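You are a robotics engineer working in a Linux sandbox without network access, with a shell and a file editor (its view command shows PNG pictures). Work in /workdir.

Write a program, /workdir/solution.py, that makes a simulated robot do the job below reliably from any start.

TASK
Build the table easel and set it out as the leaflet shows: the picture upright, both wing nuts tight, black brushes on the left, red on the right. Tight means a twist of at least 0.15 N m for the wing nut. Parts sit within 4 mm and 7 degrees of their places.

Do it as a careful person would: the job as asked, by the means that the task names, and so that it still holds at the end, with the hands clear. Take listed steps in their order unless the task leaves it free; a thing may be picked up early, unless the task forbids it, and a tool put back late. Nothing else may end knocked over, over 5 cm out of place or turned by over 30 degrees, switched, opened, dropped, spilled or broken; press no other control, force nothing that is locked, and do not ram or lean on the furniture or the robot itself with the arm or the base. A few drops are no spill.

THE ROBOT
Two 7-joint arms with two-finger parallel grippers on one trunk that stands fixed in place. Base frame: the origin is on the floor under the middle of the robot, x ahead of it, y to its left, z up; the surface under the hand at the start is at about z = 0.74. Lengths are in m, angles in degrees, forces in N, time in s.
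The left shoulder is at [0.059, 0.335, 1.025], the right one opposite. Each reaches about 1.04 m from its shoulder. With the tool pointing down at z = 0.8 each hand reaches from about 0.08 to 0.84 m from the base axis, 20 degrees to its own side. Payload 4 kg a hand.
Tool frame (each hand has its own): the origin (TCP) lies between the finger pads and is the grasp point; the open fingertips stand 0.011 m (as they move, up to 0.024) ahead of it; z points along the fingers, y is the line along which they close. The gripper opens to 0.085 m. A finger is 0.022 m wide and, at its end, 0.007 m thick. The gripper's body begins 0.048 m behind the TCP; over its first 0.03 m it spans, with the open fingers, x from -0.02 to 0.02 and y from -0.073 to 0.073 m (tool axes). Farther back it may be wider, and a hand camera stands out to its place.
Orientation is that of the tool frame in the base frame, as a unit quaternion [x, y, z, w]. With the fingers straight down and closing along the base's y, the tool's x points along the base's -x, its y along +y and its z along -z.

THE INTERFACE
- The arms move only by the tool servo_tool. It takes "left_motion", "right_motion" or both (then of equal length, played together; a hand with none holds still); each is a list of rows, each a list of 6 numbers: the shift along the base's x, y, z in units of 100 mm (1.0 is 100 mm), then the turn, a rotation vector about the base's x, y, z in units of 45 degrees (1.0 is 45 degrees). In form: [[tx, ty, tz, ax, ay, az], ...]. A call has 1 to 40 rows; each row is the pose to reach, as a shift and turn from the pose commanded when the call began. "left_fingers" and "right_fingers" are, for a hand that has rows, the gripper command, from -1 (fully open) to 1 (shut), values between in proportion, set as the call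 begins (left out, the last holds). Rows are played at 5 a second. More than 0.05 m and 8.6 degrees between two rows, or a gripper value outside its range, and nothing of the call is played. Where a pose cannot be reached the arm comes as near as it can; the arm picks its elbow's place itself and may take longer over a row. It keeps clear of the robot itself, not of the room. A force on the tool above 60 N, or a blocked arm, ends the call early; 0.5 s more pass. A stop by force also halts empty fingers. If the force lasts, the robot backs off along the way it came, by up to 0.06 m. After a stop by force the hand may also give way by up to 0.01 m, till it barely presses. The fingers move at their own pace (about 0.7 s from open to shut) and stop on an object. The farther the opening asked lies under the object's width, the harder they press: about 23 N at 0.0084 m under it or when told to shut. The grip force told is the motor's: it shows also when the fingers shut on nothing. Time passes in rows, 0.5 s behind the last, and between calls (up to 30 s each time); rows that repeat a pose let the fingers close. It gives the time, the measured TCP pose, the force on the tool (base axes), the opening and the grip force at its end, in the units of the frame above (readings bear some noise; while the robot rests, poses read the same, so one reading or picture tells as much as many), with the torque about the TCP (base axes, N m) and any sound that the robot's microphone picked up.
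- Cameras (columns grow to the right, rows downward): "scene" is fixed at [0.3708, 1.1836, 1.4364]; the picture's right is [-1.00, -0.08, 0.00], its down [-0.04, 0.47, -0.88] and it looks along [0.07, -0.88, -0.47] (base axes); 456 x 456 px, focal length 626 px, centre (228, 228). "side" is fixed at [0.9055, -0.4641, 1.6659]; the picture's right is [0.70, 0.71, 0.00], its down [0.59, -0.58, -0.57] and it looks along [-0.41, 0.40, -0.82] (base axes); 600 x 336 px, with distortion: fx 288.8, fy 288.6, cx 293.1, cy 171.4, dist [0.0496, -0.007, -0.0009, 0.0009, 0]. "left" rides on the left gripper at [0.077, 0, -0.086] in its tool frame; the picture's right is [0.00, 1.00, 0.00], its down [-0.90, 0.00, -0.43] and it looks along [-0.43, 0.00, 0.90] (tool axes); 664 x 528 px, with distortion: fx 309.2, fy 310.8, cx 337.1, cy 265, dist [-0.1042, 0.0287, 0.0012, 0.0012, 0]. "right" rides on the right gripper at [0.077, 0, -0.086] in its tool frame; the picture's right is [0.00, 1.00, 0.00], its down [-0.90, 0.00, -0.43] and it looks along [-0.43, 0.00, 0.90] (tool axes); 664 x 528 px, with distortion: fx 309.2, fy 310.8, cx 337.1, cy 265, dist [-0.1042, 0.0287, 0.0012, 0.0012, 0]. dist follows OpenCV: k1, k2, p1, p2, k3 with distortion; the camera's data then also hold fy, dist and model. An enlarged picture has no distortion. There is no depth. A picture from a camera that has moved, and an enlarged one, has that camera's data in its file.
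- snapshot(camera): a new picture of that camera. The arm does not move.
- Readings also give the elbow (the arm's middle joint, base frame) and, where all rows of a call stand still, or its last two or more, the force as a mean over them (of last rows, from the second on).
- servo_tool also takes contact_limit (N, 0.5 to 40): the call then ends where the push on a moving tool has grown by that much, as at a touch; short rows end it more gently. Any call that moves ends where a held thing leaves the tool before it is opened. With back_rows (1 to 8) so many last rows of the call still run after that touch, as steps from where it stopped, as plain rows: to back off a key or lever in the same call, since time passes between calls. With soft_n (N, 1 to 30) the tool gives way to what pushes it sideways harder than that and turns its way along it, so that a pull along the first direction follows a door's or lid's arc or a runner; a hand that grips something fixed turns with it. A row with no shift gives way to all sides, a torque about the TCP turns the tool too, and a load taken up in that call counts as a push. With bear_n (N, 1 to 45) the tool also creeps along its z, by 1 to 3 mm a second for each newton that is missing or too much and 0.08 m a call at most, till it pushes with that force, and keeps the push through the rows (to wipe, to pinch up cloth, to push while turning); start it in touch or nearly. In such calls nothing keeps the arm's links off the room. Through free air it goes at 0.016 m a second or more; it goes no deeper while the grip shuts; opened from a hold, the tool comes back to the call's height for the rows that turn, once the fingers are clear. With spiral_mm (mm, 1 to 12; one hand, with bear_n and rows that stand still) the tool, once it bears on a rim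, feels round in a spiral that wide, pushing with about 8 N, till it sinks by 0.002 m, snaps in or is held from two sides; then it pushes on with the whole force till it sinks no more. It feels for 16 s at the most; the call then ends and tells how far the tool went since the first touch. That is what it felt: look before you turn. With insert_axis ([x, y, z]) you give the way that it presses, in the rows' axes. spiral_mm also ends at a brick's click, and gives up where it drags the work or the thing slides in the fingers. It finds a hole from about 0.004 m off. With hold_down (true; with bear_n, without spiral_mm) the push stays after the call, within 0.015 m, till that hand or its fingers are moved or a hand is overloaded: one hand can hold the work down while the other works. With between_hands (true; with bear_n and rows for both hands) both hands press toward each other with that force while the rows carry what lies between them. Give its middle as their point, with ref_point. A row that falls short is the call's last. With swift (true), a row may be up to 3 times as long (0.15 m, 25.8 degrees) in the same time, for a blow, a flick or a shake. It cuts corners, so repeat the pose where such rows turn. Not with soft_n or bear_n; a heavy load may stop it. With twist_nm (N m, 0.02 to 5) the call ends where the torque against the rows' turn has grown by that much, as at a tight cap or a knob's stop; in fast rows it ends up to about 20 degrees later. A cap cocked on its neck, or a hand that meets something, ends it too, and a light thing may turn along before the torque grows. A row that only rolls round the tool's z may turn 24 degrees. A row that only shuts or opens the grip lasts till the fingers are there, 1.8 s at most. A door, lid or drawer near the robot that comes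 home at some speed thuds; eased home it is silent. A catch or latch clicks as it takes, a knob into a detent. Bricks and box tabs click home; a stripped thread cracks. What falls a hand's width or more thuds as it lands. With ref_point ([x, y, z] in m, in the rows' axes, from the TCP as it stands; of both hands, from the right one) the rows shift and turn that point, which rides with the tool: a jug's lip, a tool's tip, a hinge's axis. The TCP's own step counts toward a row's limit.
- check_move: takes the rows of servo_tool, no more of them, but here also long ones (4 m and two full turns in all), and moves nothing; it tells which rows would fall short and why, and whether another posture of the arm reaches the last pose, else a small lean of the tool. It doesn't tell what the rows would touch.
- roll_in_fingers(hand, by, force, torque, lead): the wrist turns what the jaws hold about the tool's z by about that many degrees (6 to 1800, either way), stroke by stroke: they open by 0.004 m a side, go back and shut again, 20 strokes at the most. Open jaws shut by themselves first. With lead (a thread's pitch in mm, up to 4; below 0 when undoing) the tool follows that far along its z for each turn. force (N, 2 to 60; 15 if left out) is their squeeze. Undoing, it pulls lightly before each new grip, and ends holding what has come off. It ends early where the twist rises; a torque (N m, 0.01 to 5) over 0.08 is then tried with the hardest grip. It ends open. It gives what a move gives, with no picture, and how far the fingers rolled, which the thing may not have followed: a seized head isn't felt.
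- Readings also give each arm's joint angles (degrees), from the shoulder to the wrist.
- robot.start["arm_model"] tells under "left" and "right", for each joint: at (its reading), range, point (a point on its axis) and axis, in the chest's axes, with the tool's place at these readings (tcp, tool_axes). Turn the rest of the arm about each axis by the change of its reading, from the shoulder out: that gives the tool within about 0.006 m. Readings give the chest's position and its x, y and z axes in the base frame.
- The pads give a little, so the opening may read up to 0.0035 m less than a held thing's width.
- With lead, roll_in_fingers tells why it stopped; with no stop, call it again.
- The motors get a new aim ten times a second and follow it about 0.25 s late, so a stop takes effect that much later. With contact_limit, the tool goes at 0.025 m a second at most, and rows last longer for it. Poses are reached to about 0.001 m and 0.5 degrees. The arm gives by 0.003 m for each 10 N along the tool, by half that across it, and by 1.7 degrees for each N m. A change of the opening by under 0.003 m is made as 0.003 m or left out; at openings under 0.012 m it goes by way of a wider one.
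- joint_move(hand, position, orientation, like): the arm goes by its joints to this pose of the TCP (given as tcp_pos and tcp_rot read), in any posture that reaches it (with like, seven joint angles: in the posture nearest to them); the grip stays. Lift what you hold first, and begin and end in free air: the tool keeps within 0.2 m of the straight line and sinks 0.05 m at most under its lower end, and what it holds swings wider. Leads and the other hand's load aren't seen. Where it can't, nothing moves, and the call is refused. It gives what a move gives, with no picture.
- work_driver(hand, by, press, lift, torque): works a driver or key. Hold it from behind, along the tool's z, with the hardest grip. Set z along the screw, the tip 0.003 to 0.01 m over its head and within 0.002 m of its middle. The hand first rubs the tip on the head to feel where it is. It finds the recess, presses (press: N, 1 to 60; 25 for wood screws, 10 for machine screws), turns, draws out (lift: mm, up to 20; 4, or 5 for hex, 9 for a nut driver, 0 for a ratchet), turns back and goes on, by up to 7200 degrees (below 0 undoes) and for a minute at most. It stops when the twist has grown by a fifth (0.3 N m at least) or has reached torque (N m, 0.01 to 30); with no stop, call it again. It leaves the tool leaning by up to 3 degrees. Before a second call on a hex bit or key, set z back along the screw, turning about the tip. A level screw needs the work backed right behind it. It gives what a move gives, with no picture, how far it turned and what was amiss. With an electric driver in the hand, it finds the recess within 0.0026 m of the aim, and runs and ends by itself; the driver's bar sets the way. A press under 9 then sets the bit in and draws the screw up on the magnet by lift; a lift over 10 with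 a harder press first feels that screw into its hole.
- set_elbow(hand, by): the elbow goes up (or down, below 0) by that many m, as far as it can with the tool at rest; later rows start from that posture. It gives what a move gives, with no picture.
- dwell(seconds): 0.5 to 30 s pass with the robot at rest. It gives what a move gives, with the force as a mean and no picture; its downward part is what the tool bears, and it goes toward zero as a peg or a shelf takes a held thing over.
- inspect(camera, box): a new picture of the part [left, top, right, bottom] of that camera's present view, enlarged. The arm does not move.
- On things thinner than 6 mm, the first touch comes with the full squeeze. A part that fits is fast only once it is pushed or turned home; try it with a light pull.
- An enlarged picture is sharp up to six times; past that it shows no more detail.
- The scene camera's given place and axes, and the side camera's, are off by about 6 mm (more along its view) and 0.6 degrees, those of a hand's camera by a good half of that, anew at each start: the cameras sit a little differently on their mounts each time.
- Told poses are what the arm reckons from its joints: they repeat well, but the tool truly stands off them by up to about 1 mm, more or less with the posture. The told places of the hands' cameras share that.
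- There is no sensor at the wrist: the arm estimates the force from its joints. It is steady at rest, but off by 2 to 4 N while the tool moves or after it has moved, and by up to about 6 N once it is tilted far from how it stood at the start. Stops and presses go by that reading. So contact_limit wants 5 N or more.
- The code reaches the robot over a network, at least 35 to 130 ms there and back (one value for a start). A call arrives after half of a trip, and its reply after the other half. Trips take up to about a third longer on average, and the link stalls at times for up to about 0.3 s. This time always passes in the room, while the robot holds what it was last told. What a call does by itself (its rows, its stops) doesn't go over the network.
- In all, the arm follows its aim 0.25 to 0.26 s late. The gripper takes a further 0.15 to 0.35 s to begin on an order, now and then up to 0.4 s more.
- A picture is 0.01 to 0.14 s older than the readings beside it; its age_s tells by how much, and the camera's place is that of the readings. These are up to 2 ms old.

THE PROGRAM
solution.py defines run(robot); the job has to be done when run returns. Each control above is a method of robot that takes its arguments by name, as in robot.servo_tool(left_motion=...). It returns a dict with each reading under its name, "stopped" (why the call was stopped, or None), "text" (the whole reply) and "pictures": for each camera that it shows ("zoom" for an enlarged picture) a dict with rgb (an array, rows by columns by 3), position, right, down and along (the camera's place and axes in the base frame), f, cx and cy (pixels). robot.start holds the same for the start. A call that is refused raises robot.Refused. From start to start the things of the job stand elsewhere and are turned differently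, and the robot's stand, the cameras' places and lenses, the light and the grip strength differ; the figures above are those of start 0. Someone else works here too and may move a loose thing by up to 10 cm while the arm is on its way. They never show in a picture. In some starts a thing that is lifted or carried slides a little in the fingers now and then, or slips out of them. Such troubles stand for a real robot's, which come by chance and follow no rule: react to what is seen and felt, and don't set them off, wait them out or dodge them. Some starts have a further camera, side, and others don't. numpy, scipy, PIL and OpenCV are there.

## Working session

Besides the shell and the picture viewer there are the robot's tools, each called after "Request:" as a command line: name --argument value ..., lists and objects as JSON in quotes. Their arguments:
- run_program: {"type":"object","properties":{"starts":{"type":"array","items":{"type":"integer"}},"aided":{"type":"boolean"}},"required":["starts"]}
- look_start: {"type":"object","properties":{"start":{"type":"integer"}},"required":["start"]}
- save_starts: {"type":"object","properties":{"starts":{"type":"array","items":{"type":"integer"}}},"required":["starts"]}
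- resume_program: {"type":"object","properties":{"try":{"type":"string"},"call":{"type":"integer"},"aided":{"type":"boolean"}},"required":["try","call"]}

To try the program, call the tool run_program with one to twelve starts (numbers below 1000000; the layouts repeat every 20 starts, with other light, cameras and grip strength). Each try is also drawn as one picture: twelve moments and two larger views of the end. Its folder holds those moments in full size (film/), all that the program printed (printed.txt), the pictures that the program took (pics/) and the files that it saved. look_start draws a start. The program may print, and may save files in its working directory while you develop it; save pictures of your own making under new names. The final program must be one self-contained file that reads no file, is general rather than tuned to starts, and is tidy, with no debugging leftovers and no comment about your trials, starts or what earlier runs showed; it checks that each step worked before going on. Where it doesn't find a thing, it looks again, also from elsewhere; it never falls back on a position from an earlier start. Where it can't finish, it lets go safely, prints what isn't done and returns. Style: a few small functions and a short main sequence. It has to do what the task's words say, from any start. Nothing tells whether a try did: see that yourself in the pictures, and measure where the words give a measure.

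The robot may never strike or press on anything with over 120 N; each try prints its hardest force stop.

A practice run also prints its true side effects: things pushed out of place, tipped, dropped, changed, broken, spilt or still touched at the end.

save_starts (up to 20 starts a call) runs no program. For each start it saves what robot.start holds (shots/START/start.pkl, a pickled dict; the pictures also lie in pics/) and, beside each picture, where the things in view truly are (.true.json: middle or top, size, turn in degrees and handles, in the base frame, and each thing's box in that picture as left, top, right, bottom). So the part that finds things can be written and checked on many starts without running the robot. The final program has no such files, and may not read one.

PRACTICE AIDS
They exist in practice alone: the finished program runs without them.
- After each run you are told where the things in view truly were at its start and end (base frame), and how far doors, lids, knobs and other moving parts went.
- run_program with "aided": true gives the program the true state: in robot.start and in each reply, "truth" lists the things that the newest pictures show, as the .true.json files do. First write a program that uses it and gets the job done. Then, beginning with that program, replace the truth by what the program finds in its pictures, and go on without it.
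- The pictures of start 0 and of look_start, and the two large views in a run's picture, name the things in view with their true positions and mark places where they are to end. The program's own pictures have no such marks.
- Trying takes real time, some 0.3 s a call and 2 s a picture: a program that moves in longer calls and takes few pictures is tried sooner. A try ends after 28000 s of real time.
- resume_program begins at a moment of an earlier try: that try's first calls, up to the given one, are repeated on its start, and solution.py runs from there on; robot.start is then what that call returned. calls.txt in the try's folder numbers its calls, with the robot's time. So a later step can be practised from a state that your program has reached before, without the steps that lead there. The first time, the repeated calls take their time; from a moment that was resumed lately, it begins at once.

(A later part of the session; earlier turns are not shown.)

```bash
cd /workdir && cat dev/g_grips.py dev/h_seeing.py
```

```text
# ----------------------------------------------------------------------------------------------
# Choosing grips
# ----------------------------------------------------------------------------------------------
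READY = 0.06        # how far the fingers stand back from a part before they take it


class Grip:
    """The tool's pose in a part's frame. The pads lie about the frame's origin and reach under mm below it."""

    def __init__(self, frame, tilt, width, under, cost=0.0, play=14, grounded=False, blind=False):
        sine, cosine = np.sin(np.radians(max(abs(tilt), 0.01))), np.cos(np.radians(tilt))
        behind = under * sine / cosine
        ahead = min(under * cosine / sine, 22 / cosine - behind)
        way = 1 if tilt >= 0 else -1
        corner = frame @ at(way * (behind - ahead) / 2, 0, -under)
        self.pose = corner @ pointing(0, tilt) @ at(-11 * way, 0, -finger_tip(width * MM))
        self.width, self.open, self.cost = width * MM, (width + play) * MM, cost
        self.grounded = grounded        # whether the fingertips go down to the floor
        self.blind = blind              # whether the part will turn as the fingers shut


class Goal:
    """Where a part is to be put. It hovers before the mouth, goes in along the way by depth, and is let go drop short."""

    def __init__(self, pose, way=-Z, depth=0.0, drop=0.0, hover=0.02, cost=0.0, turned=None, twist=0):
        self.pose, self.way, self.depth, self.drop, self.hover = pose, way, depth, drop, hover
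        self.cost, self.turned, self.twist = cost, turned, twist

    def short(self, distance):
        return moved(self.pose, -distance * self.way)


class Handling:
    """How a kind of part is handled, in mm and in its own frame.

    grips serve while it stands upright, pinches (point, axis and width) however it lies. It is lifted by lift
    and taken home by step. turns are the poses, from its seat, in which it may be put in. The hand steps aside by
    peek for a view of a seat that the part hides."""

    def __init__(self, grips, pinches, lift, step, turns=(np.eye(4),), drop=0, hover=12, peek=0, twist=0):
        self.grips, self.pinches, self.turns, self.twist = grips, pinches, turns, twist
        self.lift, self.drop, self.hover, self.peek = lift * MM, drop * MM, hover * MM, peek * MM
        self.way, self.depth = unit(step), np.linalg.norm(step) * MM

    def goal(self, seat, turned):
        pose = seat @ turned
        return Goal(pose, pose[:3, :3] @ self.way, self.depth, self.drop, self.hover, turned=turned, twist=self.twist)


def slat_grips(width, height, unders, end, middle=True, play=10):
    """Across a slat, at its middle or, leaning outward, at either end."""
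    grips = [Grip(at(z=height) @ rz(yaw), tilt, width, under, abs(tilt) / 60 - under / 30, play)
             for yaw in (-90, 90) for tilt in (0, -20, 20, -35, 35) for under in unders if middle]
    return grips + [Grip(at(0, side * end, height) @ rz(-90 * side * np.sign(tilt)), tilt, width, under,
                         0.5 + abs(tilt) / 100 - under / 30 + (tilt < 0), play)
                    for side in (-1, 1) for tilt in (38, 48, 58, -55, -62) for under in unders]


def slat_pinches(width, thickness):
    return [((0, y, thickness / 2), axis, size) for y in (0, -35, 35) for axis, size in ((X, width), (Z, thickness))]


ROUND = range(-180, 180, 30)
SPINS = [rz(angle) for angle in ROUND]
HANDLING = {
    'upright': Handling([Grip(at(z=height) @ rz(yaw), tilt, 18, 14, abs(tilt - 50) / 40 + height / 200 + abs(yaw) / 200, 20)
                         for height in (125, 145, 170) for tilt in (25, 34, 42, 50, 58) for yaw in (0, -90, 90)],
                        [((0, 0, z), axis, 18) for z in (125, 150) for axis in (X, Y)], 60, (0, 0, -30)),
    'peg': Handling([Grip(at(-18) @ rx(roll), tilt, 14, 8, abs(tilt - 40) / 60 + abs(roll) / 40, 10)
                     for tilt in (15, 24, 33, 42) for roll in (0, -20, 20)],
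                    [((x, 0, 0), Y, 14) for x in (-16, -8)], 25, (26, 0, 0), [rx(angle) for angle in range(-60, 61, 15)]),
    'ledge': Handling(slat_grips(48, 9, (7.5,), 82, middle=False, play=6), slat_pinches(48, 16), 40, (0, 0, -148), hover=34),
    'picture': Handling([Grip(at(0, y, 95) @ rz(yaw), tilt, 12, 10, abs(tilt) / 60 + abs(y) / 60, 12)
                         for yaw in (-90, 90) for tilt in (0, -15, 15, -28, 28) for y in (0, -22, 22)],
                        [((0, y, z), X, 12) for y, z in ((0, 93), (0, 12), (-62, 60), (62, 60))],
                        45, (0, 0, -12), [at(-6) @ ry(-lean) @ at(6) for lean in (1, 5, 9)]),
    'clamp bar': Handling(slat_grips(48, 7, (5.5, 11), 70), slat_pinches(48, 14), 35, (0, 0, -27), hover=41),
    'head rail': Handling(slat_grips(24, 5, (3.5, 9), 62), slat_pinches(24, 10), 30, (0, 0, -21)),
    'washer': Handling([Grip(at(z=1) @ rz(yaw), tilt, 18, 3.5, abs(tilt + 25) / 40, 10)
                        for yaw in ROUND for tilt in (0, -20, 20, -35)],
                       [((0, 0, 1), spin[:3, 0], 18) for spin in SPINS[:6]], 25, (0, 0, -11), SPINS, drop=5, peek=24),
    'nut': Handling([Grip(at(z=7) @ rz(yaw), tilt, 14, 4.5, abs(tilt + 15) / 30, 10)
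                     for yaw in (-90, 90) for tilt in (0, -10, -20, -28, -38, -48)],
                    [((0, 0, 15), Y, 32)], 25, (0, 0, -9), [rz(angle) for angle in range(0, 360, 20)],
                    drop=5, peek=24, twist=90),
    'palette': Handling([Grip(at(z=9) @ rz(yaw), tilt, 46, 6, abs(tilt) / 60, 10)
                         for yaw in (-90, 90) for tilt in (0, -15, 15, -30, 30)],
                        slat_pinches(46, 16), 30, (0, 0, -6), [rz(0), rz(180)]),
    'pot': Handling([Grip(at(z=30) @ rz(yaw), tilt, 44, 14, abs(tilt) / 80)
                     for yaw in ROUND for tilt in (0, -25, 25, -45, 45)],
                    [((0, 0, 26), axis, 44) for axis in (X, Y)], 50, (0, 0, -10), SPINS),
    'brush': Handling([Grip(at(z=95) @ rz(yaw), tilt, 10.4, 12, abs(tilt - 50) / 40)
                       for yaw in ROUND for tilt in (34, 42, 50, 58)],
                      [((0, 0, z), X, 10.4) for z in (95, 75)], 65, (0, 0, -35), SPINS),
}


def pinches_of(part):
    """Where the part may be pinched as it lies: middle, axis, width in mm and cost. A nut may be grabbed any way."""
    pinches = [(carry(part.pose, np.array(point) * MM), part.pose[:3, :3] @ axis, width, 0)
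               for point, axis, width in HANDLING[part.kind].pinches]
    if part.kind != 'nut':
        return [pinch for pinch in pinches if abs(pinch[1][2]) < 0.5 or part.kind == 'picture']
    (middle, axis, width, _), points = pinches[0], carry(part.pose, part.shape.edges[:, 0])
    pinches = [(middle - abs(axis[2]) * width * MM / 2 * Z, unit(axis * (1, 1, 0)), width, 0)] * bool(abs(axis[2]) < 0.5)
    for frame in map(rz, range(0, 180, 20)):
        spans = carry(inv(frame), points)
        pinches.append((carry(frame, (spans.min(axis=0) + spans.max(axis=0)) / 2), frame[:3, 1], np.ptp(spans[:, 1]) / MM, 4))
    return pinches


def pinch_grips(bench, part):
    """Grips from above for the part's pinches, as deep as the floor allows."""
    grips = []
    for middle, axis, width, cost in pinches_of(part):
        frame = shift(*middle)
        frame[:3, 1:3] = np.c_[axis, unit(Z - axis[2] * axis)]
        frame[:3, 0] = np.cross(frame[:3, 1], frame[:3, 2])
        height = (middle[2] - bench.floor(middle[None], part)[0]) / MM - 0.5
        tilts = (0, 20) if cost else (0, 15, 30) if part.kind == 'nut' else (0, 15, 30, 45, 58)
        grips += [Grip(inv(part.pose) @ frame @ rz(yaw), tilt, width, under, cost + 2.5 + (tilt / 55) ** 2 - under / 15,
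                       6 if cost else 10, grounded=under == height, blind=cost > 0)
                  for yaw in (0, 180) for tilt in {*tilts, *np.negative(tilts)}
                  for under in min(12, height) - np.array([0, 2, 4.5]) if under == height or under > 2.5]
    return grips


def crowding(poses, opening, obstacles):
    """A cost for how near to things the gripper comes on its way through the poses."""
    gripper, poses = gripper_boxes(round(opening, 3)), np.array(path_through(poses, 0.025))[:, None]
    tips = clearance((poses @ gripper[TIPS]).reshape(-1, 4, 4), obstacles, 0.004)
    body = clearance((poses @ np.delete(gripper, TIPS, axis=0)).reshape(-1, 4, 4), obstacles, 0.015) if tips > 0.3 * MM else 0
    return np.inf if body < 2 * MM else (0.004 - tips) * 100 + (0.015 - body) * 80


def taking(part, grip):
    """The tool's poses before a part, on it, and with the part lifted."""
    taken = part.pose @ grip.pose
    return [taken @ shift(z=-READY), taken, moved(taken, HANDLING[part.kind].lift * Z)]


def placing(goal, grip):
    """The tool's poses with a part before its goal, in it, and after it has been let go."""
    placed = [goal.short(goal.drop) @ rz(-angle) @ grip.pose for angle in range(0, goal.twist + 1, 30)]
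    return [goal.short(goal.depth + goal.hover) @ grip.pose, *placed, placed[-1] @ shift(z=-0.04)]


def ways_to_take(bench, part):
    """The grips that there is room for, each with its cost."""
    things, found = bench.things(part), []
    for grip in HANDLING[part.kind].grips * bool(part.pose[2, 2] > 0.9) + pinch_grips(bench, part):
        poses = taking(part, grip)
        if clearance(grip.pose @ gripper_boxes(round(grip.width, 3))[10:], part.shape.boxes) > 2 * MM:
            cost = grip.cost + crowding(poses[1:], grip.width, things)
            cost += np.isfinite(cost) and crowding(poses[:2], grip.open, things)
            found.append((cost + 1.5 * sum(apart(grip.pose, other)[1] < 10 for other in part.failed), grip))
    return [(cost, grip) for cost, grip in found if np.isfinite(cost)]


def seat_goals(part, seat):
    """A function that gives the part's goals in its seat for a grip."""
    how = HANDLING[part.kind]
    goals = [how.goal(seat, turned) for turned in how.turns]
    for goal in goals:
        goal.cost = apart(goal.pose, part.pose)[1] / 150
    by_barrel = lambda grip: abs(grip.pose[0, 1]) > 0.95 and grip.pose[2, 2] < -0.6 and grip.width < 16 * MM
    return lambda grip: goals if part.kind != 'nut' or by_barrel(grip) else []


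def free_spots(bench, part):
    """Level places on the base, the trays or the table between them, with room for the part at some turn."""
    lying = np.concatenate([corners_of(other.boxes[:1]) for other in bench.parts if other.kind in (*PACKED, 'base')])
    low, high = lying.min(axis=0) + 0.04, lying.max(axis=0) + (0.1, -0.04, 0)
    width, length = np.array(FOOTPRINTS[part.kind]) * MM / 2 + 0.008
    patch = np.array([(x, y, 0) for x in np.linspace(-width, width, 5) for y in np.linspace(-length, length, 5 + int(length / 0.004))])
    frames = [shift(x, y, TABLE) @ rz(yaw) for x in np.arange(low[0], high[0], 0.015) for y in np.arange(low[1], high[1], 0.015)
              for yaw in ((0,) if length < 0.04 else (0, 90))]
    floors = bench.floor(np.concatenate([carry(frame, patch) for frame in frames]), part).reshape(len(frames), -1)
    spots = [moved(frame, (floor[0] - TABLE) * Z) for frame, floor in zip(frames, floors) if np.ptp(floor) < 2 * MM]
    room, things = shift(z=0.054) @ np.diag([width, length, 0.05, 1]), bench.things(part)
    places = np.array([place_of(spot) for spot in spots]).reshape(-1, 3)
    costs = np.linalg.norm(places - (0.46, (part.middle[1] + bench.base.pose[1, 3]) / 2, TABLE), axis=1)
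    costs += 5 * np.maximum(0, 0.11 - distance_to(things, places + 0.13 * Z))
    found = []
    for spot in (spots[index] for index in np.argsort(costs)):
        if len(found) < 10 and all(apart(spot, other)[0] > 0.075 for other in found) and clearance((spot @ room)[None], things) > 0:
            found.append(spot)
    return found


def rest_goals(bench, part):
    """A function that gives the goals for setting the part down with a grip, best in a way better than it lies now."""
    spots, rests = free_spots(bench, part), RESTS[part.kind]
    likeness = [rest[2, :3] @ part.pose[2, :3] for rest in rests]
    same, now = np.argmax(np.minimum(likeness, 0.7)), np.argmax(likeness)
    yaws = range(0, 360, 45 if FOOTPRINTS[part.kind][1] < 64 else 180)

    def goals(grip, ranks=None):
        found = []
        for rank, rest in enumerate(rests[:ranks]):
            down = (rest @ grip.pose)[:3, 2]
            tilt = np.degrees(np.arccos(np.clip(-down[2], -1, 1)))
            lean = np.clip(tilt - 40, 0, LEANS.get(part.kind, 0))
            pose = turn(unit(np.cross(down, -Z)) * lean) @ rest
            lowest = [corners_of(boxes)[:, 2].min() for boxes in (
                pose @ part.shape.boxes, pose @ grip.pose @ gripper_boxes(round(grip.open, 3))[TIPS])]
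            rise = max(lean / 25 * MM - lowest[0], 0.002 - lowest[1]) if lean else max(0, 0.0005 - lowest[1])
            if tilt - lean < 68 and rise + lowest[0] < 0.013 and (rank == now or not grip.blind):
                cost = rank + 4 * (rank >= same) + (tilt - lean) / 60 + (rise + lowest[0]) * 100
                found += [Goal(spot @ rz(yaw) @ shift(z=rise) @ pose, cost=cost + 0.1 * index, turned=spot @ rz(yaw) @ rest)
                          for index, spot in enumerate(spots) for yaw in yaws]
        return found
    return goals


def plan_rest(bench, part, seat, holder):
    """Like plan, for setting the part down so that it can go to the seat from there, at once or after one more move."""
    goals_for, known = rest_goals(bench, part), {}

    def outlook(goal):
        if goal.turned.tobytes() not in known:
            now, part.pose = part.pose, goal.turned
            cost = plan(bench, part, seat_goals(part, seat))[0]
            if not np.isfinite(cost) and goal.turned[2, :3] @ RESTS[part.kind][0][2, :3] < 0.9:
                cost = 3 + plan(bench, part, lambda grip: goals_for(grip, 1))[0]
            known[goal.turned.tobytes()], part.pose = np.clip(cost / 2 - 3, 0, 7), now
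        return known[goal.turned.tobytes()]
    return plan(bench, part, goals_for, holder, outlook)


def plan(bench, part, goals_for, holder=None, outlook=None):
    """The best hand, grip and goal for moving the part, after their cost. The holder, if any, keeps its grip."""
    things, options = bench.things(part), []
    for hand in bench.hands.values():
        hand.chain.avoid, hand.chain.tops = hand.other.chain.column, bench.tops(part)
    for cost, grip in [(0, holder.grip)] if holder else ways_to_take(bench, part):
        for hand in [holder] if holder else bench.hands.values():
            across = max(0, (bench.base.pose[1, 3] - part.pose[1, 3]) * SIDES[hand.side]) * 6
            if holder or hand.chain.may_reach(taking(part, grip)):
                options += [(cost + goal.cost + across, hand, grip, goal) for goal in goals_for(grip)]
    to_take = functools.cache(lambda hand, grip: hand.chain.effort(taking(part, grip), hand.joints))
    best, tries = (np.inf, None, None, None), 0
    for cost, hand, grip, goal in sorted(options, key=lambda option: option[0]):
        if cost >= best[0] - 0.2 or tries > (25 if best[0] - cost < 2 else 100):
            break
        last = placing(goal, grip)
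        if hand.chain.may_reach(last) and (holder or cost + to_take(hand, grip) < best[0]):
            cost += crowding(last, grip.width + 8 * MM, things)
            if cost < best[0] - 0.2:
                cost += hand.chain.effort(([] if holder else taking(part, grip)) + last, hand.joints)
                cost += outlook(goal) if outlook and cost < best[0] else 0
                best, tries = min(best, (cost, hand, grip, goal), key=lambda option: option[0]), tries + 1
    trace('plan' if sys._getframe(1).f_code.co_name != 'outlook' else '    later', part.kind, best[0], tries, *((best[1].side, best[2].pose, best[3].turned) if best[1] else ()))
    return best


# ----------------------------------------------------------------------------------------------
# Keeping track of the parts by eye
# ----------------------------------------------------------------------------------------------
def see_group(bench, views, parts, frame, spread, changes=None, radius=np.inf):
    """Corrects the poses of parts that are one body, from their edges near the frame. Gives the views' support."""
    shape, screens = Shape(), bench.screens(*parts)
    for part in parts:
        shape.include(part.shape, inv(frame) @ part.pose)
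    if changes is None:
        pose, support = refine(views, shape.within(radius), frame, spread, screens=screens)
    else:
        pose, support = relocate(views, shape.within(radius), frame, spread, changes, screens)
    trace('  group', parts[0].kind, len(parts), radius, inv(frame) @ pose, support)
    for part in parts:
        part.pose = pose @ inv(frame) @ part.pose
    return support


def see_lying(bench, part, view):
    """Corrects the pose of a part that lies about where it was last seen. Gives the view's support."""
    turning = min(15, 600 / FOOTPRINTS[part.kind][1])
    return see_group(bench, [view], [part], shift(*part.middle), (2, 2, 1, 0.4, 0.4, turning / 2),
                     grid((7, 1), (7, 1), None, None, None, (turning, turning / 3)))


def see_held(hand, view):
    """Corrects how the load sits in the fingers. Tells whether it has slid."""
    pads, screens = hand.felt @ at(z=12), hand.bench.screens(hand.load)
    shape, spread = Shape().include(hand.load.shape, at(z=-12) @ hand.taken), (1.2, 0.3, 1.2, 0.3, 1, 0.3)
    down = -pads[2, :3] * (1, 0, 1)
    slides = np.array([at(*down * way) @ ry(angle) for way in range(0, 36) for angle in range(-12, 13, 2)])
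    pose, support = relocate([view], shape, pads, spread, slides, screens)
    if support < 0.65:
        pose, support = relocate([view], shape, pose, spread, grid((14, 2), None, (14, 2), None, (45, 2.5)), screens)
    trace('held', hand.load.kind, inv(pads) @ pose, support)
    hand.hold = inv(hand.felt) @ pose @ at(z=-12) @ hand.taken
    hand.load.pose = hand.felt @ hand.hold
    distance, angle = apart(pads, pose)
    if distance > 4 * MM or angle > 4:
        trace('SLID')
        hand.taken = hand.hold
    return hand.taken is hand.hold


def see_easel(bench, view):
    """Corrects the pose of the base and of the uprights, which lean in their sockets. Gives the view's support."""
    base = bench.base
    level = shift(*base.pose[:2, 3], (base.pose[2, 3] + TABLE) / 2) @ rz(yaw_of(base.pose)) @ inv(base.pose)
    for part in bench.built:
        part.pose = level @ part.pose
    support = see_group(bench, [view], bench.built, base.pose, (2, 2, 1, 0.4, 0.4, 0.7))
    for reach, enough in ((6, 0.7), (24, 0.45)):
        if support < enough:
            support = see_group(bench, [view], bench.built, base.pose, (2, 2, 1, 0.4, 0.4, 0.7),
                                grid((reach, reach / 8), (reach, reach / 8), None, None, None, (reach / 3, reach / 12)))
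    rack = [part for part in bench.built[1:] if part.kind == 'upright' or is_on_uprights(part.seat)]
    if any(part.kind == 'head rail' for part in rack):
        see_group(bench, [view], rack, base.pose @ FOOT, (0.4, 0.4, 0.3, 0.4, 0.6, 0.6),
                  grid(None, None, None, (1.2, 0.3), (1.8, 0.3), (2, 1)))
        return support
    rests = [inv(seat_of(bench, part.seat)) @ part.pose for part in rack[2:]]
    for part in rack[:2]:
        socket = base.pose @ part.seat
        lean = turn(np.degrees(np.cross(Z, carry(inv(socket) @ part.pose, 0.2 * Z) / 0.2)))
        guess = socket @ lean @ rz(yaw_of(inv(socket) @ part.pose))
        part.pose, seen = refine([view], part.shape, guess, (0.4, 0.4, 0.3, 0.5, 0.5, 0.5), screens=bench.screens(part))
        trace('  upright', inv(socket) @ part.pose, seen)
    for part, rest in zip(rack[2:], rests):
        part.pose = seat_of(bench, part.seat) @ rest
    return support


def upright_at(bench, seat):
    return min(bench.all('upright'), key=lambda part: abs(part.seat[1, 3] - seat[1, 3]))


def see_stud(bench, view, seat):
    """Corrects the pose of the upright under the seat from the tip of its screw, which has play in the head rail."""
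    upright = upright_at(bench, seat)
    shape, tip = stud_shape(24), upright.pose @ STUD
    guess = search([view], shape, tip, grid((3, 0.25), (3, 0.25)), 0.3)[0]
    pose, support = refine([view], shape, guess, (1, 1, 0.1, 0, 0, 0), (0.6, 0.4, 0.3))
    trace('  stud', inv(tip) @ pose, support)
    if support > 0.5:
        upright.pose = pose @ inv(STUD)


def is_on_uprights(seat):
    local = carry(inv(FOOT), place_of(seat))
    return abs(local[0]) < 0.02 and local[2] > 0.03


def seat_of(bench, seat):
    """Where a seat of the base's frame is now. Those on the uprights lean with the nearest one, or with both."""
    uprights = [part for part in bench.all('upright') if part.seat is not None and part.seat[1, 3] * seat[1, 3] > -1e-4]
    if not is_on_uprights(seat):
        return bench.base.pose @ seat
    tops = [carry(part.pose, 0.2 * Z) for part in sorted(uprights, key=lambda part: part.seat[1, 3])]
    up = unit(sum(part.pose[:3, 2] for part in uprights))
    ahead = unit(np.cross(tops[1] - tops[0] if len(tops) == 2 else bench.base.pose[:3, 1], up))
    rack = shift(*np.mean([place_of(part.pose) for part in uprights], axis=0))
    rack[:3, :3] = np.c_[ahead, np.cross(up, ahead), up]
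    return rack @ shift(y=-np.mean([part.seat[1, 3] for part in uprights])) @ inv(FOOT) @ seat


def view_of(bench, part):
    """A close view of where the part is thought to be."""
    hand, corners = nearest_hand(bench, part.middle), corners_of(part.boxes)
    return hand.go_and_look(part.middle, 0.27 + np.ptp(corners, axis=0).max() / 2,
                            points=np.r_[corners, around(shift(*part.middle), 0.07)])


def sits_in(bench, part, view, enough=SURE):
    """Tells whether the view shows the part in its seat."""
    see_easel(bench, view)
    pose, support = refine([view], part.shape, part.pose, (2, 2, 2, 1.5, 1.5, 1.5), screens=bench.screens(part))
    trace('seated', part.kind, inv(part.pose) @ pose, support)
    return support > enough


def find_easel(hand):
    """Looks at the whole easel, and searches for it if it has been moved."""
    bench, base = hand.bench, hand.bench.base
    view = hand.go_and_look(carry(base.pose, (0, 0, 0.05)), 0.42)
    if see_easel(bench, view) < 0.5:
        guess = search([view], base.shape, base.pose, grid((110, 4), (110, 4), None, None, None, (30, 3)), 4)[0]
        change = locate([view], base.shape, guess, 6, 3)[0] @ inv(base.pose)
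        for part in bench.built:
            part.pose = change @ part.pose
        if see_easel(bench, view) < 0.4:
            raise Trouble('the easel is not to be seen')
```

```bash
cd /workdir && cat dev/i_handling.py
```

```text
# ----------------------------------------------------------------------------------------------
# Taking a part and putting it in its seat
# ----------------------------------------------------------------------------------------------
PECKS = [(0, 0)] + [(radius * np.cos(angle), radius * np.sin(angle))
                    for radius in (1.2, 2.4) for angle in np.radians((0, 180, 60, 240, 120, 300)) + radius]


def take(hand, part, grip, then):
    """Takes the part with that grip and lifts it, in a posture that lets the tool go on through the poses in then."""
    hand.other.park()
    hand.fingers(grip.open)
    ready, *later = taking(part, grip)
    hand.travel(ready, later + then)
    if see_lying(hand.bench, part, hand.look(np.r_[corners_of(part.boxes), around(shift(*part.middle), 0.02)])) < SURE - 0.04:
        raise Lost(part)
    part.lay = part.pose
    part.failed.append(grip.pose)
    ready, taken, lifted = taking(part, grip)
    hand.go(taken @ shift(z=-0.03))
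    near = moved(taken, 3 * MM * grip.grounded * Z)
    if hand.go(near, step=0.005, contact_limit=8) and apart(hand.felt, near)[0] > 2.5 * MM:
        raise Trouble(f'the fingers met something on the way to the {part.kind}')
    if grip.grounded:
        hand.go(moved(taken, -5 * MM * Z), step=0.7 * MM, contact_limit=6)
        trace('floor', (place_of(hand.felt) - place_of(taken)) * 1000, hand.force)
        taken = moved(taken, (hand.felt[2, 3] - taken[2, 3] + 0.5 * MM) * Z)
        hand.go(taken)
    hand.fingers(0)
    trace('gripped', hand.opening * 1000, grip.width * 1000, hand.force)
    if not (3 * MM if grip.blind else grip.width - 3.5 * MM) < hand.opening < grip.width + 2.5 * MM:
        hand.fingers(max(grip.open, hand.opening + 0.006))
        raise Lost(part)
    off = inv(hand.felt) @ taken
    hand.pick_up(part, shift(*place_of(off) * (1, 0, 1)) @ ry(turn_of(off)[1]) @ inv(grip.pose))
    hand.go(lifted, step=0.008)
    height = corners_of(part.boxes)[:, 2].min()
    see_held(hand, look_at_load(hand))
    part.failed.pop()
    if corners_of(part.boxes)[:, 2].min() < height - 5 * MM:
        hand.go(moved(lifted, (height - corners_of(part.boxes)[:, 2].min()) * Z), step=0.008)


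def look_at_load(hand):
    corners = corners_of(hand.load.boxes)
    return hand.look(np.r_[corners, corners - 0.02 * Z, around(hand.felt, 0.015)])


def bring(hand, goal):
    """Takes the load toward its goal and stops in free air; by a new way if it has slid."""
    for _ in range(3):
        poses = placing(goal, hand.grip)
        hand.travel(poses[0], poses[1:], short=True)
        if not see_held(hand, look_at_load(hand)):
            return
    raise Trouble(f'the {hand.load.kind} keeps sliding')


def line_up(hand, seat, turned):
    """Brings the load up to the mouth of its seat, correcting by eye as it goes. Gives its goal."""
    bench, how = hand.bench, HANDLING[hand.load.kind]
    views = [hand.look()]
    see_held(hand, views[0])
    see_easel(bench, views[0])
    mouth, near = how.goal(seat_of(bench, seat), np.eye(4)).short(how.depth), (1.5, 1.5, 1, 0.04, 0.04, 0.4)
    if how.peek:
        hand.go(moved(hand.pose @ shift(x=-how.peek), 0.012 * Z), step=0.008)
        views.append(hand.look(around(mouth, 0.03)))
        see_group(bench, views, bench.built, mouth, near, radius=0.085)
        see_stud(bench, views[1], seat)
    for gap in (7, 3.5, 7, 3.5, 7, 3.5, None):
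        if not how.peek:
            see_group(bench, views[:2] + views[2:][-1:], bench.built, mouth, near, radius=0.085)
        goal = how.goal(seat_of(bench, seat), turned)
        off = place_of(goal.pose) - place_of(hand.load.pose)
        trace('off', inv(goal.pose) @ hand.load.pose)
        if (off @ goal.way < how.depth + 5 * MM and np.linalg.norm(np.cross(off, goal.way)) < 1.3 * MM
                and apart(goal.pose, hand.load.pose)[1] < 1.2):
            return goal
        if gap is None:
            raise Trouble(f'the {hand.load.kind} could not be lined up')
        left = max(off @ goal.way - 0.004, how.depth + gap * MM)
        hand.go(*[goal.short(distance) @ inv(hand.hold) for distance in (left, how.depth + gap * MM)], step=0.004)
        views.append(hand.look(np.concatenate([corners_of(hand.load.boxes), around(mouth, 0.025)])))
        see_held(hand, views[-1])


def way_left(hand, goal):
    return (place_of(goal.pose) - place_of(hand.load.pose)) @ goal.way


def feed(hand, goal, short, step, limit):
    """Moves the load toward its goal till that much is left or it is held up. Gives the way that is left."""
    left = way_left(hand, goal)
    for _ in range(6):
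        poses = [goal.short(distance) @ inv(hand.hold) for distance in (max(left - 1.5 * MM, short), short)]
        stop = hand.go(*poses, step=step, contact_limit=limit)
        before, left = left, way_left(hand, goal)
        trace('feed', left * 1000, stop and 'stop', hand.force @ goal.pose[:3, :3], inv(goal.pose) @ hand.load.pose)
        if not stop or left < max(short, 0) + 1.5 * MM or left > before - 1.5 * MM:
            break
    return left


def feel_stud(hand, goal):
    """Touches the screw's tip with the rim of the load, and corrects the goal along the line of sight."""
    aside = copy.copy(goal)
    aside.pose = goal.pose @ at(y=4.7)
    hand.go(aside.short(goal.depth + 4 * MM) @ inv(hand.hold), step=0.002)
    higher = feed(hand, aside, goal.depth - 7 * MM, 0.7 * MM, 6) - goal.depth
    hand.go(aside.short(goal.depth + higher + 3 * MM) @ inv(hand.hold), step=0.002)
    sight = place_of(hand.felt @ CAMERA) - place_of(goal.short(goal.depth))
    trace('tip', higher * 1000)
    if higher > -5 * MM:
        goal.pose = moved(goal.pose, -sight * higher / (sight @ goal.way))


def shove(hand, pose, way, limit):
    """Pushes the tool along the way to the pose with up to limit N, making up for the arm's give. Then it eases off."""
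    calm, trim = hand.force, np.zeros(3)
    give = hand.chain.give(hand.joints, way)
    for _ in range(40):
        error = place_of(pose) - place_of(hand.felt)
        left, push = error @ way, (calm - hand.force) @ way
        if left < 0.3 * MM or push > limit:
            break
        trim += 0.3 * (error - left * way)
        ahead = (place_of(hand.pose) - place_of(pose)) @ way + min(left + 1.5 * MM, 3 * MM)
        if hand.go(moved(pose, ahead * way + trim + (give - (give @ way) * way) * (push + 2) * (push > 1.5)), step=2 * MM):
            raise Trouble('the push was stopped')
    trace('shove', left * 1000, push, (error - left * way) * 1000, calm - hand.force - push * way)
    hand.go(hand.felt, step=3 * MM)
    return left


def has_entered(hand, goal):
    """Tries the mouth of the seat with the load."""
    if hand.load.kind == 'peg':
        left = shove(hand, goal.short(13 * MM) @ inv(hand.hold), goal.way, 18)
        see_held(hand, look_at_load(hand))
        return left < 3 * MM and way_left(hand, goal) < 18 * MM
    inside = max(goal.depth - 7 * MM, goal.drop)
    return feed(hand, goal, inside, 0.7 * MM, 6) < inside + 2.5 * MM


def enter(hand, seat, turned):
    """Gets the load into the mouth of its seat, pecking round where it should be if need be. Gives its goal."""
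    for count, peck in enumerate(PECKS * 2):
        if count % 3 == 0:
            seen = line_up(hand, seat, turned)
            if HANDLING[hand.load.kind].peek:
                feel_stud(hand, seen)
            across = np.linalg.svd(seen.way[None])[2][1:]
        goal = copy.copy(seen)
        goal.pose = moved(seen.pose, peck @ across * MM)
        hand.go(goal.short(goal.depth + 3 * MM) @ inv(hand.hold), step=0.002)
        if has_entered(hand, goal):
            return goal
        hand.go(moved(hand.felt, (way_left(hand, goal) - goal.depth - 4 * MM) * goal.way), step=0.003)
    raise Trouble(f'the {hand.load.kind} did not enter its seat')


def slide_home(hand, goal):
    """Takes a load that has entered its seat the rest of the way."""
    if way_left(hand, goal) > goal.drop + 7 * MM and feed(hand, goal, goal.drop + 4 * MM, 3 * MM, 8) > goal.drop + 7 * MM:
        raise Trouble(f'the {hand.load.kind} stuck on its way')
    if feed(hand, goal, goal.drop or -4 * MM, 0.7 * MM, 5) > goal.drop + 2.5 * MM:
        raise Trouble(f'the {hand.load.kind} did not go home')


def press_peg_home(hand, peg, seat):
    """Pushes on the peg's head with the leading edge of the shut fingertips, till it meets the upright."""
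    home = seat_of(hand.bench, seat)
    way, slant = home[:3, 0], shift(*carry(home, -0.016 * X) - place_of(hand.pose)) @ hand.pose
    pushing = slant @ at(11, 0, -finger_tip(0) + 1)
    hand.go(moved(hand.pose, -0.02 * way), step=0.008)
    hand.go(moved(pushing, -0.027 * way), step=0.008)
    hand.fingers(0)
    for limit in (25, 38):
        beyond = 6 * MM - shove(hand, moved(pushing, 6 * MM * way), way, limit)
        if beyond > -0.5 * MM:
            break
    hand.go(moved(hand.pose, -0.008 * way))
    hand.fingers(0.03)
    if beyond > 5.5 * MM:
        raise Lost(peg)


def hold_upright(hand, upright, busy):
    """Takes the upright by its screw, clear of the other hand's poses, and presses it down so that the base cannot slide."""
    bench, up = hand.bench, upright.pose[:3, 2]
    others, things = np.concatenate([pose @ gripper_boxes(0.025) for pose in busy]), bench.things(upright, hand.other.load)
    hand.mind_surroundings()
    options = []
    for yaw, tilt in itertools.product(ROUND, (-40, -30, -20, -8, 8, 20, 30, 40)):
        grip = at(z=205) @ rz(yaw) @ pointing(0, tilt) @ at(-8 * np.sign(tilt), 0, -finger_tip(0.006))
        poses = [upright.pose @ at(z=55) @ grip, upright.pose @ grip]
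        gap = min(clearance(pose @ gripper_boxes(0.024), others, 0.05) for pose in poses)
        if gap > 0.02 and hand.chain.may_reach(poses):
            options.append((crowding(poses, 0.024, things) + (0.05 - gap) * 40 + abs(tilt) / 30, poses, grip))
    options = [(cost + hand.chain.effort(poses, hand.joints), poses, grip)
               for cost, poses, grip in sorted(options, key=lambda option: option[0])[:50]]
    cost, poses, grip = min(options, key=lambda option: option[0], default=(np.inf, None, None))
    trace('hold', hand.side, cost)
    if not np.isfinite(cost):
        raise Trouble('there is no room to hold the upright')
    hand.fingers(0.024)
    hand.travel(poses[0], poses[1:])
    see_easel(bench, hand.look())
    hand.go(upright.pose @ at(z=30) @ grip, upright.pose @ at(z=4) @ grip, step=0.008)
    hand.fingers(0)
    hand.follow([hand.pose] * 8, bear_n=34, hold_down=True, insert_axis=(-up).tolist())
    trace('holding', hand.opening * 1000, hand.force, inv(upright.pose) @ hand.felt @ inv(grip))


def seat_peg(hand, seat, turned):
    """Sets the peg into its hole and presses it home, while the other hand holds the upright."""
    peg, upright = hand.load, upright_at(hand.bench, seat)
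    hold_upright(hand.other, upright, placing(HANDLING['peg'].goal(seat_of(hand.bench, seat), turned), hand.grip))
    try:
        enter(hand, seat, turned)
        hand.let_go()
        press_peg_home(hand, peg, seat)
    finally:
        hand.other.go(hand.other.felt)
        hand.other.fingers(0.024)
        hand.other.go(moved(hand.other.pose, 0.055 * upright.pose[:3, 2]), step=0.01)


def put_in(hand, seat, turned):
    """Takes the load to its seat and leaves it there. If that does not work, it draws the load back."""
    bench, part, how = hand.bench, hand.load, HANDLING[hand.load.kind]
    hand.misses += 1
    bring(hand, how.goal(seat_of(bench, seat), turned))
    if see_easel(bench, hand.look()) < 0.4:
        find_easel(hand)
        bring(hand, how.goal(seat_of(bench, seat), turned))
    goal = how.goal(seat_of(bench, seat), turned)
    hand.go(placing(goal, hand.grip)[0], step=0.015)
    checkpoint(hand.bench, 'hover ' + part.kind)
    try:
        if part.kind == 'nut':
            start_thread(hand, enter(hand, seat, turned))
        elif part.kind == 'peg':
            seat_peg(hand, seat, turned)
        else:
            slide_home(hand, enter(hand, seat, turned))
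            hand.let_go()
    except Trouble:
        if hand.load:
            back = max(0, goal.depth + goal.hover - way_left(hand, goal))
            hand.go(moved(hand.felt, -back * goal.way), step=0.004, contact_limit=15)
        raise
    hand.back_off(0.04)
    part.seat = seat
    if part.kind != 'nut':
        part.pose = seat_of(bench, seat) @ (np.eye(4) if part.kind == 'picture' else turned)


def set_down(hand, goal):
    """Leaves the load at a free place."""
    part = hand.load
    bring(hand, goal)
    hand.go(placing(goal, hand.grip)[0], step=0.015)
    feed(hand, goal, 0, 2 * MM, 5)
    hand.let_go()
    hand.back_off(0.04)
    part.pose, part.lay, part.failed = goal.turned, goal.turned, []
```

```bash
cd /workdir && cat dev/j_nuts.py dev/k_job.py dev/main.py dev/devtail.py
```

```text
# ----------------------------------------------------------------------------------------------
# Screwing a wing nut on
# ----------------------------------------------------------------------------------------------
FORK = 0.017        # the opening with which the fingers straddle the nut loosely
WIDE = 0.042        # the opening with which they pass round its wings
SWEEP = 270         # how far the wrist may turn in one stroke
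SLACK = 29          # how far the wings lag behind the fork
TIGHT = 0.4         # by how many N m the twist's reading, which is good to 0.1, has to grow


class Fork:
    """The fingers about the axis of a nut, leaning if need be. Angles count clockwise, from 0 to SWEEP."""

    def __init__(self, hand, nut, lean, start):
        self.hand, self.nut, self.lean = hand, nut, lean
        self.frame = nut.pose @ rz(-start)

    def pose(self, angle, rise=0.0):
        """The tool's pose at an angle, with the fingertips as low as the washer allows, or that many mm higher."""
        middle = carry(self.nut.pose, 0.011 * Z)
        frame = shift(*middle - place_of(self.frame)) @ self.frame @ rz(-angle) @ pointing(90, 0)
        frame = shift(*middle) @ turn(self.lean) @ shift(*-middle) @ frame
        axis = self.nut.pose[:3, 2] @ frame[:3, :3]
        ahead = (10 - np.abs(axis[:2]) @ (11, 14)) / -axis[2]
        return moved(frame @ at(z=ahead - finger_tip(FORK)), rise * MM * self.nut.pose[:3, 2])

    def sweep(self):
        return [self.pose(0, 45)] + [self.pose(angle) for angle in np.linspace(0, SWEEP, 5)]

    @property
    def angle(self):
        """The angle that the tool has."""
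        return wrap(turn_of(inv(self.pose(SWEEP / 2)) @ self.hand.felt)[2]) + SWEEP / 2

    @property
    def wings(self):
        """The least angle at which the fingers lie along the wings."""
        return -yaw_of(inv(self.frame) @ self.nut.pose) % 180

    def turn_to(self, angle, step, rise=0.0, **options):
        angles = np.linspace(self.angle, angle, int(abs(angle - self.angle) / step) + 2)
        return self.hand.follow([self.pose(angle, rise) for angle in angles], **options)

    def straddle(self, opening):
        """Turns the open fingers back to the wings and closes them to that opening."""
        self.turn_to(self.wings, 20, 3)
        self.hand.go(self.pose(self.wings))
        self.hand.fingers(opening)

    def drove_to(self, angle):
        """Notes that the wings have been turned to that angle. The thread's pitch is 1 mm."""
        by = max(0.0, angle - self.wings)
        self.nut.pose = self.nut.pose @ rz(-by) @ at(z=-by / 360)


def start_thread(hand, goal):
    """Turns the nut, which is on the tip of its screw, under a light push, and lets it go."""
    nut, grip = hand.load, hand.grip
    poses = [goal.short(goal.drop - MM) @ rz(-angle) @ grip.pose for angle in range(0, goal.twist + 1, 6)]
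    if hand.follow(poses, twist_nm=0.35):
        hand.go(*poses[:1 + np.argmin([apart(hand.felt, pose)[1] for pose in poses])][::-1])
        raise Trouble('the nut did not catch its thread')
    hand.go(hand.felt)
    hand.load = None
    hand.fingers(WIDE)


def see_nut(hand, nut, earlier=None):
    """Corrects the pose of a nut on its screw, along it only with an earlier view. Gives the angle that it lagged by."""
    views = [hand.look(around(nut.pose, 0.03))] + [earlier] * bool(earlier)
    changes = grid((4, 1), (4, 1), (6, 3) if earlier else None, None, None, (90, 7.5))
    pose, support = relocate(views, nut.shape, nut.pose, (1.5, 1.5, 3 * bool(earlier), 0.1, 0.1, 6), changes)
    trace('  nut', inv(nut.pose) @ pose, support)
    if support < 0.45:
        raise Lost(nut)
    lag, nut.pose = yaw_of(inv(nut.pose) @ pose), pose
    return abs(lag)


def set_fork(bench, nut, handy):
    """Brings the hand that can best turn the nut over it, leaning toward its shoulder as far as it must."""
    options = []
    for hand in bench.hands.values():
        hand.chain.avoid, hand.chain.tops = hand.other.chain.column, bench.tops()
        axis = unit(np.cross(nut.pose[:3, 2], hand.chain.points[1] - place_of(nut.pose)))
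        for lean in range(0, 25, 4):
            forks = [Fork(hand, nut, lean * axis, start) for start in range(0, 360, 45)]
            options += [(hand.chain.effort(fork.sweep(), hand.joints) + lean / 10 + (hand is not handy), fork) for fork in forks]
            if min(cost for cost, _ in options) < lean / 10 + 2:
                break
    cost, fork = min(options, key=lambda option: option[0])
    trace('fork', cost, fork.hand.side, np.linalg.norm(fork.lean))
    if not np.isfinite(cost):
        raise Trouble('the nut is out of reach')
    fork.hand.other.park()
    fork.hand.fingers(WIDE)
    fork.hand.travel(fork.sweep()[0], fork.sweep()[1:])
    first = fork.hand.look(around(nut.pose, 0.03))
    fork.turn_to(120, 8, 45)
    see_nut(fork.hand, nut, first)
    fork.hand.go(fork.pose(120), step=0.006)
    return fork


def tighten(fork):
    """Shuts the fingers on the nut and turns till the twist is high or prises them open. Tells whether it did."""
    hand = fork.hand
    fork.straddle(0)
    calm, width, tight = hand.torque, hand.opening, False
    for angle in np.arange(5, 86, 5):
        hand.follow([fork.pose(fork.wings + angle)])
        twist = (calm - hand.torque) @ hand.felt[:3, 2]
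        trace('    twist', angle, twist, hand.opening * 1000, hand.force)
        tight = 12 * MM < width < 20 * MM and (twist > TIGHT or hand.opening > width + 6 * MM)
        if tight or (angle > 50 and twist < 0.15):
            break
    trace('tighten', tight, fork.angle - fork.wings, twist, width * 1000, hand.opening * 1000)
    fork.drove_to(fork.angle - SLACK * tight)
    hand.fingers(WIDE)
    return tight


def run_down(bench, nut, handy):
    """Spins a nut that has caught its thread down its screw, stroke by stroke, and tightens it."""
    fork = set_fork(bench, nut, handy)
    for _ in range(24):
        fork.straddle(FORK)
        met = fork.turn_to(SWEEP, 14, twist_nm=0.25)
        trace('stroke', met and 'met', fork.angle - fork.wings, fork.hand.opening * 1000)
        fork.drove_to(fork.angle - SLACK)
        fork.hand.fingers(WIDE)
        if (see_nut(fork.hand, nut) > 25 or met) and tighten(fork):
            return fork.hand.back_off(0.04)
    raise Trouble('the nut did not get tight')


# ----------------------------------------------------------------------------------------------
# The job
# ----------------------------------------------------------------------------------------------
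PATIENCE = 16       # how many moves a step may take

# The leaflet's steps: the kind of part, its colour, and its seat in the base's frame.
STEPS = [
    ('upright', None, FOOT @ at(0, -60)), ('upright', None, FOOT @ at(0, 60)),
    ('peg', None, FOOT @ at(-9, 60, 50)), ('peg', None, FOOT @ at(-9, -60, 50)),
    ('ledge', None, FOOT @ at(-7, 0, 57)), ('picture', None, FOOT @ at(-15.5, 0, 73)),
    ('clamp bar', None, FOOT @ at(-7, 0, 178)), ('head rail', None, FOOT @ at(0, 0, 205)),
    ('washer', None, FOOT @ at(0, 60, 215)), ('washer', None, FOOT @ at(0, -60, 215)),
    ('nut', None, FOOT @ at(0, 60, 217)), ('nut', None, FOOT @ at(0, -60, 217)),
    ('palette', None, at(-64.2, 0, 18.4)), ('pot', None, at(-62.2, 112.2, 18.4)), ('pot', None, at(-62.2, -112.2, 18.4)),
    ('brush', 'black', at(72, 128.2, 18.4)), ('brush', 'black', at(18, 128.2, 18.4)),
    ('brush', 'red', at(72, -128.2, 18.4)), ('brush', 'red', at(18, -128.2, 18.4)),
]


def loose_parts(bench, kind, colour):
    """The parts of that kind that are still to be built in. If none is known, one is searched for."""
    parts = [part for part in bench.all(kind) if part.seat is None and part.colour == colour]
    if not parts:
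        near = bench.all('small tray')[0] if kind in ('nut', 'pot') else bench.base
        parts = [Part(kind, find(bench, kind, place_of(near.pose), bench.strays))]
        parts[0].colour = colour
        bench.parts += parts
        bench.note(bench.strays)
    return parts


def refind(bench, part, seat):
    """Looks for a part that slipped or has been moved: in its seat, where it lay, and then round where it was last."""
    last, part.fast = part.middle, False
    home = seat_of(bench, seat)
    bench.parts.append(part)
    if np.linalg.norm(np.cross(place_of(part.pose) - place_of(home), home[:3, :3] @ HANDLING[part.kind].way)) < 0.012:
        part.pose, part.seat = part.pose if part.kind == 'nut' else home, seat
        if sits_in(bench, part, view_of(bench, part)):
            return
    part.pose, part.seat = part.lay, None
    if np.linalg.norm((part.middle - last)[:2]) < 0.06 and see_lying(bench, part, view_of(bench, part)) > SURE + 0.1:
        return
    bench.parts.remove(part)
    near = np.array([*last[:2], TABLE])
    pose = examine(bench, part.kind, shift(*near)) if FOOTPRINTS[part.kind][1] < 100 else None
    part.pose = part.lay = find(bench, part.kind, near) if pose is None else pose
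    part.failed = []
    bench.parts.append(part)
    bench.note(bench.strays)


def move_part(bench, parts, seat, holder):
    """Puts one of the parts in the seat or, if no grip serves for that, sets it down in a handier way."""
    plans = [(plan(bench, part, seat_goals(part, seat_of(bench, seat)), holder), part) for part in parts]
    (_, hand, grip, goal), part = min(plans, key=lambda option: option[0][0])
    direct = hand and not (holder and holder.misses > 1)
    if not direct:
        _, hand, grip, goal = plan_rest(bench, part, seat_of(bench, seat), holder)
    if not hand:
        raise Trouble(f'no way to move the {part.kind} is within reach')
    if not holder:
        take(hand, part, grip, placing(goal, grip))
    if direct:
        put_in(hand, seat, goal.turned)
    else:
        set_down(hand, goal)
        checkpoint(bench, 'set down ' + part.kind)


def make_fast(bench, part):
    """Tightens a nut. Any other part is checked by eye, from where the hand is and, in doubt, from nearer."""
    hand = min(bench.hands.values(), key=lambda hand: np.linalg.norm(place_of(hand.felt) - part.middle))
    if part.kind == 'nut':
        run_down(bench, part, hand)
    elif not (sits_in(bench, part, hand.look(), 0.78) or sits_in(bench, part, view_of(bench, part))):
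        raise Lost(part)
    part.fast = True
    checkpoint(bench, 'done ' + part.kind)


def advance(bench, kind, colour, seat):
    """Does the next thing that one of the leaflet's steps needs."""
    holder = next((hand for hand in bench.hands.values() if hand.load), None)
    if holder:
        see_held(holder, look_at_load(holder))
        move_part(bench, [holder.load], seat, holder)
    elif bench.lost:
        part = bench.lost.pop()
        refind(bench, part, seat)
    elif bench.seated(seat):
        make_fast(bench, bench.seated(seat))
    else:
        move_part(bench, loose_parts(bench, kind, colour), seat, None)


def free_hands(bench):
    """After a trouble: draws the hands back from whatever they are near."""
    for hand in bench.hands.values():
        hand.pose = hand.felt
        if hand.gap_finder()(hand.pose) < ROOM - 5 * MM:
            if hand.load:
                hand.go(moved(hand.pose, 0.015 * Z), step=0.005, contact_limit=12)
            else:
                hand.fingers(max(hand.opening, 0.024))
                hand.back_off(0.04)


def do_step(bench, kind, colour, seat):
    """Works on one of the leaflet's steps till it is done. Tells whether it is."""
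    shaken = False
    for _ in range(PATIENCE):
        if bench.seated(seat) and bench.seated(seat).fast:
            return True
        try:
            if shaken:
                shaken = False
                free_hands(bench)
            advance(bench, kind, colour, seat)
        except Trouble as trouble:
            trace('TROUBLE', kind, trouble)
            shaken = True
            if isinstance(trouble, Lost) and trouble.part in bench.parts:
                bench.parts.remove(trouble.part)
                bench.lost.append(trouble.part)
            checkpoint(bench, 'trouble')
    return False
def body(bench):
    if not bench.parts:
        survey(bench); checkpoint(bench,'survey')
    for kind,colour,seat in STEPS:
        if not do_step(bench,kind,colour,seat): print('gave up at',kind); break
    for h in bench.hands.values(): h.park()
def run(robot): dev_run(robot, body, RESUME)
RESUME=None


import pickle, time, re, sys
np.set_printoptions(precision=2, suppress=True, linewidth=200)
def fmt(v):
    if isinstance(v, np.ndarray) and v.shape == (4, 4):
        return '<%s|%s>' % (' '.join('%.1f' % x for x in v[:3, 3] * 1000), ' '.join('%.1f' % x for x in turn_of(v)))
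    if isinstance(v, (float, np.floating)): return '%.3g' % v
    return str(v)
class Spy:
    def __init__(self, robot):
        self.r = robot; self.n = 0; self.t = robot.start.get('time', 0); self.views = []
        self.start = robot.start; self.Refused = robot.Refused; self.last = robot.start
    def odd(self, name, text):
        text = text.replace('the force on the tool changed by as much as was asked', 'TOUCH').replace("; the commanded pose now lies on the row's line, as far along as the tool got", '')
        trace('  *', name, text[:400])
    def __getattr__(self, name):
        def call(**kw):
            r = getattr(self.r, name)(**kw); self.n += 1; self.t = r.get('time', self.t)
            if 'time' in r: self.last = r
            odd = [l for l in r.get('text', '').split('\n') if l.strip() and not re.match(r'(time|left_|right_|chest|picture|Picture|\w+ joints allow)', l.strip())]
            if odd and name not in ('snapshot', 'inspect'): self.odd(name, ' / '.join(odd))
            return r
        return call
SPY = None
LOGF = []
STIFF = []
def trace(*a):
    LOGF.append('[%d %.0fs] ' % (SPY.n if SPY else 0, SPY.t if SPY else 0) + ' '.join(fmt(v) for v in a))
    if not SPY: print(LOGF[-1])
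def state_of(bench, full=False):
    return dict(lost=[{k: v for k, v in vars(p).items() if k != 'shape'} for p in bench.lost], parts=[{k: v for k, v in vars(p).items() if k != 'shape'} for p in bench.parts], clutter=bench.clutter, strays=np.float32(bench.strays) if full else None,
                hands={s: dict(mount=h.mount.copy(), bias=h.bias, pose=h.pose, hold=h.hold, taken=h.taken, width=h.width, opening=h.opening, joints=h.joints,
                               load=bench.parts.index(h.load) if h.load else None) for s, h in bench.hands.items()})
def restore(bench, st):
    bench.parts = []
    for d in st['parts']:
        p = Part(d['kind'], d['pose']); vars(p).update(d); bench.parts.append(p); p.pose = p.pose.copy(); p.pose[:3, :3] = Rotation.from_matrix(p.pose[:3, :3]).as_matrix()
    bench.clutter = st['clutter']; bench.lost = []
    for d in st.get('lost', []):
        p = Part(d['kind'], d['pose']); vars(p).update(d); bench.lost.append(p)
    for p, d in zip(bench.parts, st['parts']):
        if 'fast' not in d: p.fast = p.seat is not None
    if st.get('strays') is not None: bench.strays = st['strays'].astype(float)
    for s, d in st['hands'].items():
        h = bench.hands[s]; h.mount[:] = d['mount']; h.bias, h.pose, h.hold = d['bias'], d['pose'], d['hold']
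        h.taken = d.get('taken'); h.width = d.get('width', 0)
        h.load = bench.parts[d['load']] if d['load'] is not None else None
STATES = {}
LOOKS = []
_look = Hand.look
def look(self, *a, **k):
    v = _look(self, *a, **k)
    LOOKS.append(dict(n=SPY.n, side=self.side, screens=v.screens, state=state_of(self.bench)))
    return v
Hand.look = look
def checkpoint(bench, name):
    STATES[SPY.n] = state_of(bench, True); trace('=== checkpoint', name)
def dev_run(robot, body, resume=None):
    global SPY
    SPY = Spy(robot)
    if resume:
        old = pickle.load(open('/workdir/runs/%s/dev.pkl' % resume[0], 'rb'))
        SPY.start = {**old['start'], **{k: v for k, v in robot.start.items() if k != 'pictures'}}
        SPY.start['pictures'] = old['start']['pictures']; SPY.start['arm_model'] = old['start']['arm_model']; SPY.n = resume[1]
        STATES.update({k: v for k, v in old['states'].items() if k <= resume[1]})
    t0 = time.time()
    try:
        bench = Bench(SPY)
        if resume: restore(bench, old['states'][resume[-1]]); STATES[resume[1]] = old['states'][resume[-1]]
        body(bench)
    except Exception:
        import traceback; e = traceback.format_exc(); trace('EXC', ' < '.join(re.findall(r'line (\d+, in \w+)', e)[::-1][:6]), e.strip().split('\n')[-1]); print(LOGF[-1][-300:])
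    trace('real', time.time() - t0, 'cpu', time.process_time()); print(LOGF[-1])
    open('log.txt', 'w').write('\n'.join(LOGF) + '\n')
    pickle.dump(dict(start=SPY.start, states=STATES, looks=LOOKS, stiff=STIFF), open('dev.pkl', 'wb'))
```

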